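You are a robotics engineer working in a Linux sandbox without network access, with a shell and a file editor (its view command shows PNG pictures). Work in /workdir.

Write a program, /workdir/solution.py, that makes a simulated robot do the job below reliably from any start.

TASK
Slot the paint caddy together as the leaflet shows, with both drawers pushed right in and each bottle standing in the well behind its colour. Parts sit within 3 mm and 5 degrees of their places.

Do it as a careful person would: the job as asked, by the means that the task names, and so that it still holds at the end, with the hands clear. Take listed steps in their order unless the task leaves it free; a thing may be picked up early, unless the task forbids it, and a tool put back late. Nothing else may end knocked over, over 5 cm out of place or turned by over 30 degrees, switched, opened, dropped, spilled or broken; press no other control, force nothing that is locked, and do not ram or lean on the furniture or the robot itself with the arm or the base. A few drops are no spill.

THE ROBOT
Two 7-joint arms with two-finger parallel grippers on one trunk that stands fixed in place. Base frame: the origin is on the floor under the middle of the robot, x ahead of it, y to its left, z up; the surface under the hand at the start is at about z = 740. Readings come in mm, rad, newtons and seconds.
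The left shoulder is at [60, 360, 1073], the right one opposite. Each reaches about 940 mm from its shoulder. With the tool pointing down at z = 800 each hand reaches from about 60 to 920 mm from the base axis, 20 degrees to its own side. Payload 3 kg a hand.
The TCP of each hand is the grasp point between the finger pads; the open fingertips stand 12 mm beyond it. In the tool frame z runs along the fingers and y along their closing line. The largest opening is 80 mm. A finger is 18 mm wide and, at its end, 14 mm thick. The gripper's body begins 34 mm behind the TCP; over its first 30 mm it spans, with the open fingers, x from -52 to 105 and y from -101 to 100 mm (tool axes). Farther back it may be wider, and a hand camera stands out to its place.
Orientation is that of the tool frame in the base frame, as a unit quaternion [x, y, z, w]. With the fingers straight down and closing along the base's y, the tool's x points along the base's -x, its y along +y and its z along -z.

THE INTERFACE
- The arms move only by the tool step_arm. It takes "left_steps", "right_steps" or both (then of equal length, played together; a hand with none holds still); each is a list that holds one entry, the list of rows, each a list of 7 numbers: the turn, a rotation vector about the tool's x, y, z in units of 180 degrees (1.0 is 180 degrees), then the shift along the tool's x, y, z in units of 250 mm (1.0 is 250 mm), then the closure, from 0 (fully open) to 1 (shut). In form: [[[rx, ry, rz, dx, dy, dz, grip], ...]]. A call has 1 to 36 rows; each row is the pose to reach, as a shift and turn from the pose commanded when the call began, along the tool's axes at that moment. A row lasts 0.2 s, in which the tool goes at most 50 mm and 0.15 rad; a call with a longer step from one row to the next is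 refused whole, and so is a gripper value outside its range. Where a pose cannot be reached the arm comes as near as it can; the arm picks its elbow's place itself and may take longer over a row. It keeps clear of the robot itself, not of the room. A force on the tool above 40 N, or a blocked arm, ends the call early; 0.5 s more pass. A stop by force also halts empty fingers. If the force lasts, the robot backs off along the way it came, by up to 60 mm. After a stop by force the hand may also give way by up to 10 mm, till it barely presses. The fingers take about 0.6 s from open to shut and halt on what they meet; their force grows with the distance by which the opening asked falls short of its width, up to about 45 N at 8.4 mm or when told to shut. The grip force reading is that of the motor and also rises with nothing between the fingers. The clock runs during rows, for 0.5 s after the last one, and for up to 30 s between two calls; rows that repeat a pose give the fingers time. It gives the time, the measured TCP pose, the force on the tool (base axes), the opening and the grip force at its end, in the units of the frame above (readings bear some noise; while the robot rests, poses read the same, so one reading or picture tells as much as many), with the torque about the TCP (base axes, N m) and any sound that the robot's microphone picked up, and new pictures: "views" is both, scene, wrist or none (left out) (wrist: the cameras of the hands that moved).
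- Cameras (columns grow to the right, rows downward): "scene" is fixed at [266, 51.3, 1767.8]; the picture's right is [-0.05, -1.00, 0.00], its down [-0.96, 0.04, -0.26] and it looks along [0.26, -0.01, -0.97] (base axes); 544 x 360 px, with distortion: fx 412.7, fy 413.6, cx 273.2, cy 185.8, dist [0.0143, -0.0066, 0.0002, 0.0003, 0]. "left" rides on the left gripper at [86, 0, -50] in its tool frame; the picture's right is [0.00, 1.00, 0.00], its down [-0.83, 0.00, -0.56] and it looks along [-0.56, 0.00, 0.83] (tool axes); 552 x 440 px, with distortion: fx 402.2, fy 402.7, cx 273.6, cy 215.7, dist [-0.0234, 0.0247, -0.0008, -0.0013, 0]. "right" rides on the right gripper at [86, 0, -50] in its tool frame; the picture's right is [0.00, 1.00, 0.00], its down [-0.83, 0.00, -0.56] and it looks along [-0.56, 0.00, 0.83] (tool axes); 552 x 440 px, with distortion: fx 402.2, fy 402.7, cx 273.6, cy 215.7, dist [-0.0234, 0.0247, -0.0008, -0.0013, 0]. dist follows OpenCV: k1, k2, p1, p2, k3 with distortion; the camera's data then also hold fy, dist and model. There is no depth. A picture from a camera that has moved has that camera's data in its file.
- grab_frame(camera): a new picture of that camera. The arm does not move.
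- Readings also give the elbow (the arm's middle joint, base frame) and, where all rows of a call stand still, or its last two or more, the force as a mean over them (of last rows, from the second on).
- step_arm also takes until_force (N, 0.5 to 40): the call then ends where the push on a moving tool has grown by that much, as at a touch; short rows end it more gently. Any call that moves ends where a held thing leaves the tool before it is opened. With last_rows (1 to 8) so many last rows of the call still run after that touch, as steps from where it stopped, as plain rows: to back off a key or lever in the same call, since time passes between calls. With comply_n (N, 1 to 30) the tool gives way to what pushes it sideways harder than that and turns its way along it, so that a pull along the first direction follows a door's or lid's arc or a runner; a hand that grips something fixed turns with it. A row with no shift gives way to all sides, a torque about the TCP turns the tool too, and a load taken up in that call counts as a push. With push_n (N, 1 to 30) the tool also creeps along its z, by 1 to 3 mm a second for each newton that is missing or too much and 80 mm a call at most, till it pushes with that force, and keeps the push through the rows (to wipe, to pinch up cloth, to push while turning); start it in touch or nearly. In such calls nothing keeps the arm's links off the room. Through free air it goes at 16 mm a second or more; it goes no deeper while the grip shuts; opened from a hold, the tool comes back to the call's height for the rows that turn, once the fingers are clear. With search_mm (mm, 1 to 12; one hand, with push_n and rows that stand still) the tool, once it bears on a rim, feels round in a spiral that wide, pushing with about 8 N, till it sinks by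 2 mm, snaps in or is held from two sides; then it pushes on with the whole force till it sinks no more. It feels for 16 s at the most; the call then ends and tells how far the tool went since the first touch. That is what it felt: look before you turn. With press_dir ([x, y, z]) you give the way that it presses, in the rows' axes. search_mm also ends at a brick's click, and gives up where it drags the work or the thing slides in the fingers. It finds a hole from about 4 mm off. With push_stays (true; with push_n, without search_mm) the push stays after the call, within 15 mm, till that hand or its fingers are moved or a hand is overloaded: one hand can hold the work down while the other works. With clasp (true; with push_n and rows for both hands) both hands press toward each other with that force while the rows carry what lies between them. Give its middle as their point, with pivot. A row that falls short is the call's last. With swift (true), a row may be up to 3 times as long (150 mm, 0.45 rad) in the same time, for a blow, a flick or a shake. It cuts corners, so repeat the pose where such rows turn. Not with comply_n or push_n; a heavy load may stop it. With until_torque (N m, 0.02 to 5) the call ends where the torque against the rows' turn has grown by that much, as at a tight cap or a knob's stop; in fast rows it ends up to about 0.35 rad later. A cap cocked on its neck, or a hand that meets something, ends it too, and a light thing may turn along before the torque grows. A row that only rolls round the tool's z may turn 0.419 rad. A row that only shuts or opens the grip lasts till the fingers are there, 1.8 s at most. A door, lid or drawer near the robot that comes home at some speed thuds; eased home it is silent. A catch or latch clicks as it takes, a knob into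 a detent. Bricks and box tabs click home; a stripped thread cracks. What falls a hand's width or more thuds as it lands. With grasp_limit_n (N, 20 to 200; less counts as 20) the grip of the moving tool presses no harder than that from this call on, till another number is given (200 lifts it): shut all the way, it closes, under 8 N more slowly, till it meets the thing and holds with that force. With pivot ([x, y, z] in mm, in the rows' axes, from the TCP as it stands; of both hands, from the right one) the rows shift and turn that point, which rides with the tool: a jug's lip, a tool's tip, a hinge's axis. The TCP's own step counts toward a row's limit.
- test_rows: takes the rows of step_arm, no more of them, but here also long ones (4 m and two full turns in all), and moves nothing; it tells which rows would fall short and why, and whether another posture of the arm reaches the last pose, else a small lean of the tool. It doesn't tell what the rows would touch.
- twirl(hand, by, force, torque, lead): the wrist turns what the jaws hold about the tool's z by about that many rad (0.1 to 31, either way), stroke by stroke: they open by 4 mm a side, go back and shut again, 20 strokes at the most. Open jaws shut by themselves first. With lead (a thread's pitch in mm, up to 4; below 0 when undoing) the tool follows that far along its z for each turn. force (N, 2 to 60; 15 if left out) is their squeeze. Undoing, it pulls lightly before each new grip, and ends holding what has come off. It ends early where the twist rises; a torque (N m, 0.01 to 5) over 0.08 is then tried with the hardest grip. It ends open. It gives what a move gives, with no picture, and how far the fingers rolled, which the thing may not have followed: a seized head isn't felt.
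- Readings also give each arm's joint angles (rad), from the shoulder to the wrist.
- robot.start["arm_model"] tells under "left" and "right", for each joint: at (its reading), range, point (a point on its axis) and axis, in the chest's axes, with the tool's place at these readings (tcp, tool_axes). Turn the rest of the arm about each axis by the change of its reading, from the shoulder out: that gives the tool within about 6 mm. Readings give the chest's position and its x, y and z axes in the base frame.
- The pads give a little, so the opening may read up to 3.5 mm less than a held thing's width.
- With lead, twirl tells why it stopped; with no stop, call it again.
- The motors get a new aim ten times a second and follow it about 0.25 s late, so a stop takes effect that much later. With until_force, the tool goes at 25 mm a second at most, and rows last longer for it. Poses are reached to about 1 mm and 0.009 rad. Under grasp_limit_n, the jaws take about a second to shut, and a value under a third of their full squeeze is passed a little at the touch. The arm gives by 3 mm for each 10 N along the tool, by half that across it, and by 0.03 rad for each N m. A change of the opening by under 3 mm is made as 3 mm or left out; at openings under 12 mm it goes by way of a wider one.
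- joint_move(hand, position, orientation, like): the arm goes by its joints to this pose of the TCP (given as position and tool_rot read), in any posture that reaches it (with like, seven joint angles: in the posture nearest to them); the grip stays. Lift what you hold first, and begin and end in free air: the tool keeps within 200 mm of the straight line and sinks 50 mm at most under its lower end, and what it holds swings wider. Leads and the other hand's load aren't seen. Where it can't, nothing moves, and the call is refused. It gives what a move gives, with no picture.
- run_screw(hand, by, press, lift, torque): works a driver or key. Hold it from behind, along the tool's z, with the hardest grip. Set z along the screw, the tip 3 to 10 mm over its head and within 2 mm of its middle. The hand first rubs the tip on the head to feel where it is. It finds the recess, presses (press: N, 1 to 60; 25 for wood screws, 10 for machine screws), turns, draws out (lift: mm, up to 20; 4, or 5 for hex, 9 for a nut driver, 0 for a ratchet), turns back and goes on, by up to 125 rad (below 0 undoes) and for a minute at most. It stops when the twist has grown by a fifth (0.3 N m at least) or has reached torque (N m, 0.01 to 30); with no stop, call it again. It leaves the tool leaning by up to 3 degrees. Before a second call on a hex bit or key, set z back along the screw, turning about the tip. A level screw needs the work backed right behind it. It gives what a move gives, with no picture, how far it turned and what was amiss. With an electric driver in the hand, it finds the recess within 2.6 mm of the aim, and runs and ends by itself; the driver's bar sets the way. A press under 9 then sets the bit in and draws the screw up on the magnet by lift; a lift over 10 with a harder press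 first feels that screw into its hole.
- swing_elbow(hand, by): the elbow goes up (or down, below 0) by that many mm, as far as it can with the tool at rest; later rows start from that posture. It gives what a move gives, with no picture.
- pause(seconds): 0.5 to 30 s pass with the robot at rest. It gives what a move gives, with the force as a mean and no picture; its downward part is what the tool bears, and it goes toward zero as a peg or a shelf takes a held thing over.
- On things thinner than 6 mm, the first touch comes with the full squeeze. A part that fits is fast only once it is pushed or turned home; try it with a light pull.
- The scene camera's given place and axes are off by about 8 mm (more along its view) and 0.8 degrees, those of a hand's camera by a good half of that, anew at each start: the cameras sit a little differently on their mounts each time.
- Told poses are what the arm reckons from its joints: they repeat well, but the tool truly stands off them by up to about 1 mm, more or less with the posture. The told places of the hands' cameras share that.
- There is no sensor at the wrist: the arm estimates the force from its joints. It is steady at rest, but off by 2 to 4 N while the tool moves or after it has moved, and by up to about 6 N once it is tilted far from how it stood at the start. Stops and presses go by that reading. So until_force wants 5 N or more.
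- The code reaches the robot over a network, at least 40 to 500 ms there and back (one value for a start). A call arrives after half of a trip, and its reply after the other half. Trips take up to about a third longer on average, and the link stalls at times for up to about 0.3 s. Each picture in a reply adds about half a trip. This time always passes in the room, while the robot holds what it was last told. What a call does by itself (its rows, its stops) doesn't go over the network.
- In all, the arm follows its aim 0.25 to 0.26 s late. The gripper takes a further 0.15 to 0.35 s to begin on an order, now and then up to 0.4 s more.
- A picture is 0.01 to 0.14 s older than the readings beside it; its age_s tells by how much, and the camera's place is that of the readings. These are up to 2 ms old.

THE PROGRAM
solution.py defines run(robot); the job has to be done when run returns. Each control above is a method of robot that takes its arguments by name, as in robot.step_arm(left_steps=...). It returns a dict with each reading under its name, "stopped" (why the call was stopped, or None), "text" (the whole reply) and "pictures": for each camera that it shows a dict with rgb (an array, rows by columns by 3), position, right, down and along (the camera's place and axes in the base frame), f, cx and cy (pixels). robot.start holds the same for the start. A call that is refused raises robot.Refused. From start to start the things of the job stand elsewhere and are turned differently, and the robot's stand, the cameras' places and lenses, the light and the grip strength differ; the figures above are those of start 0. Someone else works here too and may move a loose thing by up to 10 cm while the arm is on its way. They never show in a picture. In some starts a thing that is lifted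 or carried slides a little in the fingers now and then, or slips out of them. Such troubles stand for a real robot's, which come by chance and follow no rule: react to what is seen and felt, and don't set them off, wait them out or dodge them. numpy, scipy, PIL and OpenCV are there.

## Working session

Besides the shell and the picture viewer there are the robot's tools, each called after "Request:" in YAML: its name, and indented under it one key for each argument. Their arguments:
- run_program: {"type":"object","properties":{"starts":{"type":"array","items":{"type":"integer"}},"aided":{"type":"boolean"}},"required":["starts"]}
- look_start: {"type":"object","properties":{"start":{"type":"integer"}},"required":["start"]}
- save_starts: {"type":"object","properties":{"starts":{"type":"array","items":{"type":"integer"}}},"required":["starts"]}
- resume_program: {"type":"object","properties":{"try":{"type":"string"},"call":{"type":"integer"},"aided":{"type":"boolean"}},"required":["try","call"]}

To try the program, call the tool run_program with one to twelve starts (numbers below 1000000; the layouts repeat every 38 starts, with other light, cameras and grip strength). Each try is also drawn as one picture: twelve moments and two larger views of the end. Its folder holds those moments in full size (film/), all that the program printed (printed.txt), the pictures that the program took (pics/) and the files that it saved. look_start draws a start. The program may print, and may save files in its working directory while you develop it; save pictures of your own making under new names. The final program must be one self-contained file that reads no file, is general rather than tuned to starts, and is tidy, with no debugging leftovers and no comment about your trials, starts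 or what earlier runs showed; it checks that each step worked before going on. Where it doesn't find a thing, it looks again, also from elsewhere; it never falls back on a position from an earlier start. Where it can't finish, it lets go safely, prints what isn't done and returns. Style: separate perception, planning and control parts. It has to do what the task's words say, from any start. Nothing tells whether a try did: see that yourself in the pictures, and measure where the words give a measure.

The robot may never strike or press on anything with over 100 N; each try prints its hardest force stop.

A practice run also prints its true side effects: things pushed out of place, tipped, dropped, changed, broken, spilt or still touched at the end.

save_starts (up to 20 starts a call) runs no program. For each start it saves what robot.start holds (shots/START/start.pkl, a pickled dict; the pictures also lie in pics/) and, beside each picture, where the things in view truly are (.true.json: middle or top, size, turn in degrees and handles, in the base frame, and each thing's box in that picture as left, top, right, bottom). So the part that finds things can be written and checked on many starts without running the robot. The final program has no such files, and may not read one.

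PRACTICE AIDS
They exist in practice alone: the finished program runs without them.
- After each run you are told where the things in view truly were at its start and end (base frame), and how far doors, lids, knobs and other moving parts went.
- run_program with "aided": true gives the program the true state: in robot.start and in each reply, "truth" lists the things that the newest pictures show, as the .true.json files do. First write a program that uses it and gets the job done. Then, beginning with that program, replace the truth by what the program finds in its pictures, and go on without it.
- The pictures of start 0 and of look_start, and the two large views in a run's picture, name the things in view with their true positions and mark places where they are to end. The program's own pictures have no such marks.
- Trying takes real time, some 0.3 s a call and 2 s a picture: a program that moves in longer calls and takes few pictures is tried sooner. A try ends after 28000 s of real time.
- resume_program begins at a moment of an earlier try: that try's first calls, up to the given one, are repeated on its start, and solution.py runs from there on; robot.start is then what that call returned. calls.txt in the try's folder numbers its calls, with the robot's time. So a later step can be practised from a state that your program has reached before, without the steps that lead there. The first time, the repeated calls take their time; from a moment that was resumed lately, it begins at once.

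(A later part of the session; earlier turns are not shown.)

```bash
cd /workdir && cat src/a_head.py src/b_parts.py src/c_vision.py
```

```text
"""Assemble the paint caddy: panels, top, drawers and bottles, in the leaflet's order.

The file has five parts: geometry and part models, perception, planning, control and the job.
Lengths are in mm, angles in rad, and poses are 4 x 4 matrices in the robot's base frame.
"""
import itertools
from collections import Counter
from dataclasses import dataclass, replace
from functools import partial

import cv2
import numpy as np
from scipy import ndimage, optimize
from scipy.spatial.transform import Rotation

# ======================================================================================
# Geometry
# ======================================================================================

TABLE = 740.0
X, Y, Z = np.eye(3)
rad = np.radians
inv = np.linalg.inv


def unit(v):
    v = np.asarray(v, float)
    return v / np.maximum(np.linalg.norm(v, axis=-1, keepdims=True), 1e-9)


def wrap(angle):
    return (angle + np.pi) % (2 * np.pi) - np.pi


def make_pose(position=(0, 0, 0), axes=None):
    pose = np.eye(4)
    pose[:3, 3] = position
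    if axes is not None:
        pose[:3, :3] = axes
    return pose


def shift(x=0.0, y=0.0, z=0.0):
    return make_pose((x, y, z))


def turn(vector):
    return make_pose(axes=Rotation.from_rotvec(vector).as_matrix())


def spins(count):
    return np.array([turn(Z * angle) for angle in np.arange(count) * 2 * np.pi / count])


def twist(pose):
    """The rotation vector of a pose."""
    return Rotation.from_matrix(pose[:3, :3]).as_rotvec()


def nudge(six):
    """The pose for a shift (first three numbers) and a rotation vector (last three)."""
    return shift(*six[:3]) @ turn(six[3:])


def flat_pose(x, y, yaw, z=TABLE):
    return shift(x, y, z) @ turn(Z * yaw)


def yaw_of(pose):
    return np.arctan2(pose[1, 0], pose[0, 0])


def carry(pose, points):
    return np.asarray(points, float) @ pose[:3, :3].T + pose[:3, 3]


def gap(a, b):
    """The distance and the angle between two poses."""
    return np.linalg.norm(a[:3, 3] - b[:3, 3]), np.linalg.norm(twist(inv(a) @ b))


def change(a, b):
    """One measure for both: a turn counts as much as it moves a point 40 mm off its axis."""
    return np.dot(gap(a, b), (1, 40))


def box(x, y, z):
    """A box as its lowest and highest corner; a single number is a size about zero."""
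    return np.array([(-s / 2, s / 2) if np.isscalar(s) else sorted(s) for s in (x, y, z)], float).T


def corners(boxes):
    picks = np.array(list(itertools.product((0, 1), repeat=3)))
    return np.concatenate([b[picks, np.arange(3)] for b in boxes])


def rays_blocked(starts, end, boxes):
    """Which of the straight lines from the starts to the end pass through one of the boxes."""
    way = end - starts
    way = np.where(np.abs(way) < 1e-9, 1e-9, way)[:, None]
    a, b = ((boxes[:, k] + inset - starts[:, None]) / way for k, inset in ((0, 0.05), (1, -0.05)))
    enter, leave = np.minimum(a, b).max(2), np.maximum(a, b).min(2)
    return ((enter < leave) & (leave > 0) & (enter < 1)).any(1)


# ======================================================================================
# Part models
# ======================================================================================

def rectangle(width, depth, x=0.0, y=0.0):
    return np.array([(-1, -1), (1, -1), (1, 1), (-1, 1)]) * (width / 2, depth / 2) + (x, y)


def circle(radius, x=0.0, y=0.0, sides=24):
    angles = np.arange(sides) * 2 * np.pi / sides
    return radius / np.cos(np.pi / sides) * np.c_[np.cos(angles), np.sin(angles)] + (x, y)


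class Shape:
    """A rigid part: boxes that fill it, and sample points along its square edges.

    Each sample has the normals and widths of its two faces, and a sign: 1 on a ridge, -1 in a fold.
    """

    def __init__(self, kind, boxes):
        self.kind = kind
        self.boxes = self.hiding = np.array(boxes)
        self.corners = self.landmarks = corners(self.boxes)
        self.symmetry = spins(1)
        self.samples = np.zeros((0, 12))

    def mismatch(self, a, b):
        """How far the part at one pose stands out from the part at another."""
        return np.linalg.norm(carry(a, self.landmarks)[:, None] - carry(b, self.landmarks), axis=2).min(1).max()

    def filling(self):
        """Points spread through the part."""
        def spread(low, high):
            return np.linspace(low + 3, high - 3, int((high - low) / 14) + 2) if high - low > 9 else [(low + high) / 2]

        return np.array([point for low, high in self.boxes for point in itertools.product(*map(spread, low, high))])

    def girdle(self):
        """Points that lie closely round the part, where it is widest."""
        low, high = self.corners.min(0), self.corners.max(0)
        ring = np.array([pair for pair in itertools.product(np.linspace(-1, 1, 7), repeat=2) if 1 in np.abs(pair)])
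        return np.insert(ring, (high - low).argmin(), 0, axis=1) * ((high - low) / 2 + 6) + (low + high) / 2

    def add_edge(self, start, end, normals, widths, sign=1):
        length = np.linalg.norm(end - start)
        count = max(1, round(length / (3 if length > 10 else 1.5)))
        for share in (np.arange(count) + 0.75) / (count + 0.5):
            row = np.r_[start + share * (end - start), normals[0], normals[1], widths, sign]
            self.samples = np.vstack([self.samples, row])

    def add_rim(self, outline, level, wall, facing=1, sign=1, axes=np.eye(3)):
        """Edges round a flat face; the outline runs anticlockwise round material, clockwise round a hole."""
        points = np.c_[outline, np.full(len(outline), level)] @ axes
        for start, end in zip(points, np.roll(points, -1, 0)):
            outward = unit(np.cross(end - start, np.cross(axes[0], axes[1])))
            self.add_edge(start, end, (facing * axes[2], outward), (20, wall), sign)

    def add_prism(self, outline, low, high, on_face=False, axes=np.eye(3)):
        """Edges of an extruded outline, which may stand on another face of the part."""
        self.add_rim(outline, high, high - low, axes=axes)
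        self.add_rim(outline, low, high - low, *((1, -1) if on_face else (-1, 1)), axes=axes)
        points = np.c_[outline, np.zeros(len(outline))] @ axes
        normal = np.cross(axes[0], axes[1])
        for before, point, after in zip(np.roll(points, 1, 0), points, np.roll(points, -1, 0)):
            sides = np.array([point - before, after - point])
            self.add_edge(point + low * axes[2], point + high * axes[2], unit(np.cross(sides, normal)),
                          np.linalg.norm(sides, axis=1), np.sign(np.cross(*sides) @ normal))

    def edges(self, eye, up):
        """The edges that face the eye: points, tangents, and for the rim of a lit face the way into it."""
        points, normals = self.samples[:, :3], self.samples[:, 3:9].reshape(-1, 2, 3)
        widths, ridge = self.samples[:, 9:11], self.samples[:, 11] > 0
        distance = np.linalg.norm(eye - points, axis=1, keepdims=True)
        facing = np.einsum("nkj,nj->nk", normals, (eye - points) / distance)
        tangents = np.cross(normals[:, 0], normals[:, 1])
        lit = (normals @ up > 0.7) & (facing > 0.1)
        inward = -self.samples[:, 11:] * (lit[:, :, None] * normals[:, ::-1]).sum(1)
        broad = (facing * widths / distance).max(1) > 0.016
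        outline = ridge & ((facing > 0).sum(1) == 1) & (broad | (np.abs(tangents @ up) > 0.5))
        crease = ridge & (facing > 0.2).all(1)
        keep = lit.any(1) & (ridge | (facing > 0.1).all(1)) | outline | crease
        return points[keep], tangents[keep], inward[keep]


class Bottle(Shape):
    """A turned part, whose edges depend on where it is seen from."""

    PROFILE = np.array([(12, 3), (12, 46), (8, 54), (8.8, 54), (8.8, 64), (5, 67), (3.5, 78)], float)

    def __init__(self):
        super().__init__("bottle", [box(24, 24, (0, 50)), box(18, 18, (50, 65)), box(9, 9, (65, 78))])
        self.hiding = self.boxes * (0.7, 0.7, 1)
        self.landmarks = np.outer((0, 78), Z)
        self.symmetry = spins(24)

    def edges(self, eye, up):
        toward = unit([eye[0], eye[1], 0])
        across = np.cross(Z, toward)
        away = np.hypot(eye[0], eye[1])
        points, tangents = [], []
        for k in (0, 3, 5):
            (r0, z0), (r1, z1) = self.PROFILE[k:k + 2]
            slope = (r1 - r0) / (z1 - z0)
            cosine = (r0 + slope * (eye[2] - z0)) / max(away, 1e-3)
            if abs(cosine) < 0.8:
                for side, z in itertools.product((-1, 1), np.arange(z0 + 1.5, z1 - 1, 2.0)):
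                    spoke = cosine * toward + side * np.sqrt(1 - cosine ** 2) * across
                    points.append((r0 + slope * (z - z0)) * spoke + z * Z)
                    tangents.append(unit(slope * spoke + Z))
        if away > 36:
            arcs = ((3.5, 78, -1), (9, 64, -1), (9, 54, 1), (12.3, 35, 1), (12.3, 16.8, 1), (12, 2, 1))
            rims = [(radius, z, side * np.cos(angle) * toward + np.sin(angle) * across)
                    for radius, z, side in arcs for angle in np.linspace(-1, 1, 4 + int(radius / 2))]
        else:  # seen along its axis, only the outlines of its body and its cap show
            rims = [(radius, low if spoke @ eye > radius else high, spoke)
                    for radius, low, high in ((12, 2, 46), (8.8, 54, 64)) for spoke in self.symmetry[:, :3, 0]]
        points += [radius * spoke + z * Z for radius, z, spoke in rims]
        tangents += [np.cross(Z, spoke) for _, _, spoke in rims]
        return np.array(points), np.array(tangents), np.zeros((len(points), 3))


BASE_HEIGHT, PANEL_HEIGHT, PLATE, BLOCK, TAB = 16.0, 44.0, 8.0, 22.0, 8.0
PANEL_LEVEL, TOP_LEVEL = BASE_HEIGHT + PANEL_HEIGHT / 2, BASE_HEIGHT + PANEL_HEIGHT
SLOT_X, SLOT_Y, BACK_SLOT_Y = (-66.0, 0.0, 66.0), -4.0, 33.0
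WELL_X, WELL_Y, DOT_Y = (-38.0, 0.0, 38.0), -4.0, -32.5
DRAWER_X, DRAWER_Y = (-33.0, 33.0), -3.0
HOLDER_Y = (-63.0, -21.0, 21.0, 63.0)


def slotted_board(kind, boxes, height, slots):
    shape = Shape(kind, boxes)
    shape.add_prism(rectangle(150, 86), 0, height)
    for x in slots:
        shape.add_rim(rectangle(6.5, 30.5, x, SLOT_Y)[::-1], height, 8)
    shape.add_rim(rectangle(80.5, 6.5, 0, BACK_SLOT_Y)[::-1], height, 8)
    return shape


def top_shape():
    block = box(114, (WELL_Y - 18, WELL_Y + 18), (PLATE, BLOCK))
    shape = slotted_board("top", [box(150, 86, (0, PLATE)), block], PLATE, SLOT_X[::2])
    shape.add_prism(rectangle(114, 36, 0, WELL_Y), PLATE, BLOCK, on_face=True)
    for x in WELL_X:
        shape.add_rim(circle(12.8, x, WELL_Y)[::-1], BLOCK, 15)
        shape.add_rim(circle(6.4, x, DOT_Y, 12)[::-1], PLATE, 1)
    return shape


def panel_shape(kind, length, tab):
    """A panel about its middle: x along it, y through it, z from one bevelled tab to the other."""
    shape = Shape(kind, [box(length, 6, PANEL_HEIGHT), box(tab, 6, 60)])
    shape.hiding = shape.boxes - [[[0]], [[2]]] * np.array([-Z, Z])
    shape.symmetry = np.vstack([spins(2), spins(2) @ turn(X * np.pi)])
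    side = [(tab / 2, -28), (tab / 2, -22), (length / 2, -22), (length / 2, 22), (tab / 2, 22), (tab / 2, 28)]
    shape.add_prism(np.vstack([side, -np.array(side)]), -3, 3, axes=np.array([X, Z, -Y]))
    shape.samples = shape.samples[np.abs(shape.samples[:, 2]) < 27.9]
    for face, end in itertools.product((-Y, Y), (-Z, Z)):
        middle = 3 * face + 28 * end
        shape.add_edge(middle - tab / 2 * X, middle + tab / 2 * X, (0.8 * face + 0.6 * end, face), (20, 20))
    return shape


def drawer_shape():
    """An open box; its white, notched front is toward -y."""
    walls = [box((26 * s, 29 * s), 66, (0, 42)) for s in (-1, 1)] + [box(58, (30, 33), (0, 42))]
    shape = Shape("drawer", walls + [box(58, (-33, -30), (0, 42)), box(58, 66, (0, 3))])
    shape.add_prism(rectangle(58, 66), 0, 42)
    shape.add_rim(rectangle(52, 60)[::-1], 42, 39)
    x, y, z = shape.samples[:, :3].T
    shape.samples = shape.samples[~((np.abs(x) < 13) & (y < -29) & (z > 41))]
    return shape


def holder_shape():
    shape = Shape("holder", [box(150, 160, (0, BASE_HEIGHT))])
    shape.add_prism(rectangle(150, 160), 0, BASE_HEIGHT)
    for y, length in zip(HOLDER_Y, (30.5, 30.5, 30.5, 80.5)):
        shape.add_rim(rectangle(length, 6.5, 0, y)[::-1], BASE_HEIGHT, 8)
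    return shape


def leaflet_shape(ends=(-450, 450)):
    """The leaflet as a leaning wall: z runs up it from its lower edge, and it is read from -y."""
    return Shape("leaflet", [box(ends, (-6, 200), (0, 300))])


LEAFLET_LEAN, LEAFLET_WIDTH = rad(25), 422.0
BASE = slotted_board("base", [box(150, 86, (0, BASE_HEIGHT))], BASE_HEIGHT, SLOT_X)
TOP, DRAWER, HOLDER, BOTTLE = top_shape(), drawer_shape(), holder_shape(), Bottle()
BOARDS = (BASE, TOP, HOLDER)
SHORT_PANEL, BACK_PANEL = panel_shape("panel", 66, 30), panel_shape("panel", 138, 80)
CADDY = Shape("caddy", [box(150, 86, (0, TOP_LEVEL + PLATE)), box(114, (WELL_Y - 18, WELL_Y + 18), (TOP_LEVEL, 146))])

# The places for each kind of part, in the frame of what carries it.
PLACES = {
    BASE: {SHORT_PANEL: [shift(x, SLOT_Y, PANEL_LEVEL) @ turn(Z * np.pi / 2) for x in SLOT_X],
           BACK_PANEL: [shift(0, BACK_SLOT_Y, PANEL_LEVEL)],
           TOP: [shift(z=TOP_LEVEL)],
           DRAWER: [shift(x, DRAWER_Y, BASE_HEIGHT) for x in DRAWER_X],
           BOTTLE: [shift(x, WELL_Y, TOP_LEVEL + PLATE) for x in WELL_X]},
    HOLDER: {SHORT_PANEL: [shift(0, y, PANEL_LEVEL) for y in HOLDER_Y[:3]],
             BACK_PANEL: [shift(0, HOLDER_Y[3], PANEL_LEVEL)]},
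}


class Thing:
    """One part in the room. A part that is seated in another one moves with it."""

    def __init__(self, name, shape, pose=np.eye(4), colour=None):
        self.name, self.shape, self.colour = name, shape, colour
        self.parent, self.children = None, []
        self.local, self.fallen = pose, False

    @property
    def pose(self):
        return self.local if self.parent is None else self.parent.pose @ self.local

    @pose.setter
    def pose(self, pose):
        self.local = pose if self.parent is None else inv(self.parent.pose) @ pose

    @property
    def upright(self):
        return self.pose[2, 2] > 0.97

    def seat(self, parent, local):
        self.unseat()
        self.parent, self.local, self.fallen = parent, local, False
        parent.children.append(self)

    def unseat(self):
        if self.parent is not None:
            self.local = self.pose
            self.parent.children.remove(self)
            self.parent = None

    def family(self):
        return [self] + [t for child in self.children for t in child.family()]

    def root(self):
        return self if self.parent is None else self.parent.root()


# ======================================================================================
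# Perception
# ======================================================================================

CAMERA_PLACE = (86, 0, -50)
MOUNT_SPREAD = np.repeat((6, rad(0.7)), 3)


class Mount:
    """What has been learnt about one hand's camera: its error on the mount and its colour cast."""

    def __init__(self):
        self.error = np.zeros(6)
        self.cast = None


def finger_boxes(opening):
    half = opening / 2
    return np.array([b for s in (-1, 1) for b in (box(19, (s * half, s * (half + 15)), (-8, 12)),
                                                  box(22, (s * half, s * (half + 22)), (-20, -8)),
                                                  box(22, (s * half, s * (half + 27)), (-36, -20)))])


class View:
    """One picture from a hand's camera, with the tool's pose and opening at that time."""

    def __init__(self, picture, mount, tool, opening):
        self.rgb = picture["rgb"].astype(np.float32)
        axes = np.c_[picture["right"], picture["down"], picture["along"]]
        self.told = make_pose(carry(tool, CAMERA_PLACE), Rotation.from_matrix(axes).as_matrix())
        self.focal = np.array([picture["f"], picture.get("fy", picture["f"])])
        self.centre = np.array([picture["cx"], picture["cy"]])
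        self.distortion = picture.get("dist", np.zeros(5))
        self.mount, self.tool, self.opening = mount, tool, opening
        self.error = np.zeros(6)
        self.memo = {}

    @property
    def pose(self):
        return self.told @ nudge(self.mount.error + self.error)

    @property
    def eye(self):
        return self.pose[:3, 3]

    def project(self, points):
        local = carry(inv(self.pose), points)
        x, y = np.moveaxis(np.clip(local[..., :2] / np.maximum(local[..., 2:], 1), -1.5, 1.5), -1, 0)
        k1, k2, p1, p2, k3 = self.distortion
        r2 = x * x + y * y
        radial = 1 + r2 * (k1 + r2 * (k2 + r2 * k3))
        bent = np.stack([x * radial + 2 * p1 * x * y + p2 * (r2 + 2 * x * x),
                         y * radial + 2 * p2 * x * y + p1 * (r2 + 2 * y * y)], -1)
        return bent * self.focal + self.centre

    def on_level(self, pixel, z):
        """Where the ray of a pixel meets a level plane."""
        ray = self.pose[:3, :3] @ np.r_[(np.asarray(pixel) - self.centre) / self.focal, 1]
        return self.eye + ray * (z - self.eye[2]) / min(ray[2], -0.05)

    def sample(self, image, pixels):
        grid = pixels.astype(np.float32).reshape(len(pixels), -1, 2)
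        values = cv2.remap(image, grid[..., 0], grid[..., 1], cv2.INTER_LINEAR, borderMode=cv2.BORDER_REPLICATE)
        return values.reshape(pixels.shape[:-1] + image.shape[2:])

    def in_frame(self, pixels, margin=4):
        return ((pixels > margin) & (pixels < np.array(self.rgb.shape[1::-1]) - 1 - margin)).all(-1)

    def sees(self, points, things):
        """Which points lie in the picture and behind neither the fingers nor one of the things."""
        seen = self.in_frame(self.project(points))
        fingers = finger_boxes(self.opening) + np.array([[-1.5], [1.5]])
        for pose, boxes in [(self.tool, fingers)] + [(t.pose, t.shape.hiding) for t in things]:
            if seen.any():
                back = inv(pose)
                seen[seen] = ~rays_blocked(carry(back, points[seen]), carry(back, self.eye), boxes)
        return seen

    @property
    def tint(self):
        """Per pixel: log red over green and log blue over green, both relative to the mat, and log brightness."""
        if "tint" not in self.memo:
            logs = np.log(cv2.GaussianBlur(self.rgb, (0, 0), 1) + 4)
            tint = np.dstack([logs[..., 0] - logs[..., 1], logs[..., 2] - logs[..., 1], logs.mean(2)])
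            if self.mount.cast is None:
                values = tint[::4, ::4].reshape(-1, 3)
                for spread in (9, 0.12, 0.06):
                    middle = np.median(values, axis=0)
                    values = values[np.abs(values - middle)[:, :2].max(1) < spread]
                self.mount.cast = np.median(values, axis=0)
            self.memo["tint"] = tint - self.mount.cast.astype(np.float32)
        return self.memo["tint"]

    def mask(self, colour):
        """Which pixels have the named colour, as zeros and ones."""
        if colour not in self.memo:
            red, blue, light = np.moveaxis(self.tint, 2, 0)
            tests = {"red": lambda: (red > 0.65) & (blue > -0.55),
                     "green": lambda: (red < -0.25) & (blue < -0.25),
                     "blue": lambda: (blue > 0.3) & (red < -0.1),
                     "white": lambda: (light > 0.2) & (red - blue < 0.36) & (red - blue > 0.08) | (light > 0.75) & (
                         np.abs(red - blue) < 0.3),
                     "pale": lambda: (red - blue > 0.2) | (light > 0.55),
                     "birch": lambda: ((red - blue > 0.16) | (light > 0.55)) & (2 * red + blue < 0.21) & (red > -0.05),
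                     "mat": lambda: (np.abs(red) < 0.09) & (np.abs(blue) < 0.11) & (np.abs(red - blue) < 0.13) & (
                         light < 0.6)}
            self.memo[colour] = tests[colour]().astype(np.float32)
        return self.memo[colour]


def find_edges(view, thing, scene, reach):
    """Look within reach (mm) of each visible model edge for the edge in the picture.

    Returns the model points (in the world), the edges' normals in the picture, how far along these the
    edges were found (pixels), a weight that is 0 where there is none, and which are rims of lit faces.
    """
    pose = thing.pose
    points, tangents, inward = thing.shape.edges(carry(inv(pose), view.eye), pose[2, :3])
    points, tangents, inward = carry(pose, points), tangents @ pose[:3, :3].T, inward @ pose[:3, :3].T
    lit = inward.any(1)
    keep = view.sees(points, scene) & (lit | (reach < 2) | (thing.shape is BOTTLE) | (not thing.upright))
    if not keep.any():
        return np.zeros((0, 3)), np.zeros((0, 2)), np.zeros(0), np.zeros(0), np.zeros(0, bool)
    points, tangents, inward, lit = points[keep], tangents[keep], inward[keep], lit[keep]
    pixels = view.project(points)
    along = unit(view.project(points + 0.1 * tangents) - pixels)
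    normals = along[:, ::-1] * (1, -1)
    normals[((view.project(points + 0.1 * inward) - pixels) * normals).sum(1) < 0] *= -1

    radius = np.clip(reach * view.focal[0] / np.linalg.norm(points - view.eye, axis=1), 2, 30)
    half = int(2 * radius.max()) + 5
    offsets = np.arange(-half, half + 1) / 2
    grid = pixels[:, None] + offsets[:, None] * normals[:, None]
    profile = sum(view.sample(view.rgb, grid + k * along[:, None]) for k in (-1.5, 0, 1.5)) / 3
    slope = ndimage.gaussian_filter1d(profile, 1.4, axis=1, order=1) * 2
    strength = np.sqrt((slope ** 2).mean(2))
    peaks = (strength >= np.roll(strength, 1, 1)) & (strength > np.roll(strength, -1, 1))
    peaks &= (np.abs(offsets) <= radius[:, None]) & (~lit[:, None] | (slope[..., 0] > 0))
    merit = peaks * np.minimum(strength, 25) * np.exp(-(offsets / radius[:, None]) ** 2)
    rows, best = np.arange(len(points)), np.clip(merit.argmax(1), 1, 2 * half - 1)
    before, peak, after = (strength[rows, best + k] for k in (-1, 0, 1))
    found = offsets[best] + np.clip(0.25 * (before - after) / np.minimum(before - 2 * peak + after, -1e-6), -0.5, 0.5)
    weight = (merit.max(1) > 0) * np.clip((peak - 2) / 10, 0, 1)
    return points, normals, found, weight, lit


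def is_crosswise(normals):
    return np.abs(normals[:, 1]) > 0.7


def agreement(view, thing, scene):
    """For a thing's visible edge points: which the picture bears out, which are lit rims, and their normals."""
    reach = 1.9 if thing.shape is HOLDER else 1.0  # the holder is fitted with its panels, which have play in it
    points, normals, found, weight, lit = find_edges(view, thing, scene, reach)
    allowed = np.maximum(1.0, 0.6 * reach * view.focal[0] / np.linalg.norm(points - view.eye, axis=1))
    return (weight > 0.1) & (np.abs(found) < allowed), lit, normals


def support(view, thing, scene):
    """The share of a thing's visible edges that the picture shows in their place, and their number."""
    agree, lit, _ = agreement(view, thing, scene)
    counted = agree[lit] if lit.sum() >= 30 else agree
    return (counted.mean() if len(counted) else 0.0), len(counted)


def even_support(view, thing, scene, doubt):
    """The like share, with the edges that run across the picture counting as much as those that run down it.

    Doubt is a number of points that count against it, so that a few edges which fit by chance do not weigh much.
    """
    agree, _, normals = agreement(view, thing, scene)
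    crosswise = is_crosswise(normals)
    return np.mean([agree[group].sum() / (group.sum() + doubt) for group in (crosswise, ~crosswise)])


def looseness(shifts, turns, axes=np.eye(3)):
    """A prior on a pose as an information matrix, from spreads along and about three axes (mm, degrees)."""
    frame = np.kron(np.eye(2), axes)
    return frame @ np.diag(np.r_[shifts, rad(turns)] ** -2.0) @ frame.T


ON_TABLE = looseness((30, 30, 0.5), (0.15, 0.15, 20))
ROUGHLY_ON_TABLE = looseness((30, 30, 5), (0.7, 0.7, 20))
ANYHOW = looseness((30, 30, 10), (15, 15, 20))


def fit(views, things, scene, priors, reaches=(6, 3, 1.5, 0.8), calibrate=False, skip=(), lengthwise=1.0):
    """Move each thing, with all that is seated in it, till its edges lie on those in the pictures.

    With calibrate, the camera's error on its mount and a small error of each view are fitted too.
    Pairs (view, thing) in skip are left out; lengthwise is the weight of edges that run down the picture.
    """
    count = len(things)
    if calibrate:
        priors = [*priors, np.diag(MOUNT_SPREAD ** -2)] + [looseness((0.3,) * 3, (0.04,) * 3)] * len(views)
    starts = [thing.pose for thing in things]
    state = np.zeros((len(priors), 6))
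    if calibrate:
        state[count:] = [views[0].mount.error] + [view.error for view in views]
    prior = np.zeros((state.size, state.size))
    for k, block in enumerate(priors):
        prior[6 * k:6 * k + 6, 6 * k:6 * k + 6] = block
    for reach in reaches:
        matches = []
        for (v, view), (t, thing) in itertools.product(enumerate(views), enumerate(things)):
            if (view, thing) not in skip:
                parts = [find_edges(view, member, scene, reach) for member in thing.family()]
                points, normals, found, weight, _ = (np.concatenate(column) for column in zip(*parts))
                if len(points):
                    aims = (view.project(points) * normals).sum(1) + found
                    weight = weight * np.where(is_crosswise(normals), 1.0, lengthwise)
                    matches.append((v, t, carry(inv(thing.pose), points), normals, aims, weight))
        for tighten in (1.0, 0.6, 0.4):
            hessian, gradient = prior.copy(), -prior @ state.ravel()
            for v, t, local, normals, aims, weight in matches:
                view, pose, camera = views[v], things[t].pose, views[v].pose
                points = carry(pose, local)
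                seen = carry(inv(camera), points)
                scale = view.focal[0] / seen[:, 2]
                errors = aims - (view.project(points) * normals).sum(1)
                weights = 2 * weight / (1 + (errors / np.maximum(0.5, 0.6 * tighten * reach * scale)) ** 2) ** 2
                pull = scale[:, None] * np.c_[normals, -(normals * seen[:, :2]).sum(1) / seen[:, 2]]
                world = pull @ camera[:3, :3].T
                jacobian, blocks = np.c_[world, np.cross(points - pose[:3, 3], world)], [t]
                if calibrate:
                    own = -np.c_[pull, np.cross(seen, pull)]
                    jacobian, blocks = np.c_[jacobian, own, own], [t, count, count + 1 + v]
                index = (6 * np.array(blocks)[:, None] + np.arange(6)).ravel()
                hessian[np.ix_(index, index)] += jacobian.T @ (weights[:, None] * jacobian)
                gradient[index] += jacobian.T @ (weights * errors)
            state += np.linalg.solve(hessian, gradient).reshape(-1, 6)
            for thing, start, six in zip(things, starts, state):
                thing.pose = make_pose(start[:3, 3] + six[:3], turn(six[3:])[:3, :3] @ start[:3, :3])
            if calibrate:
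                views[0].mount.error = state[count].copy()
                for view, six in zip(views, state[count + 1:]):
                    view.error = six.copy()
```

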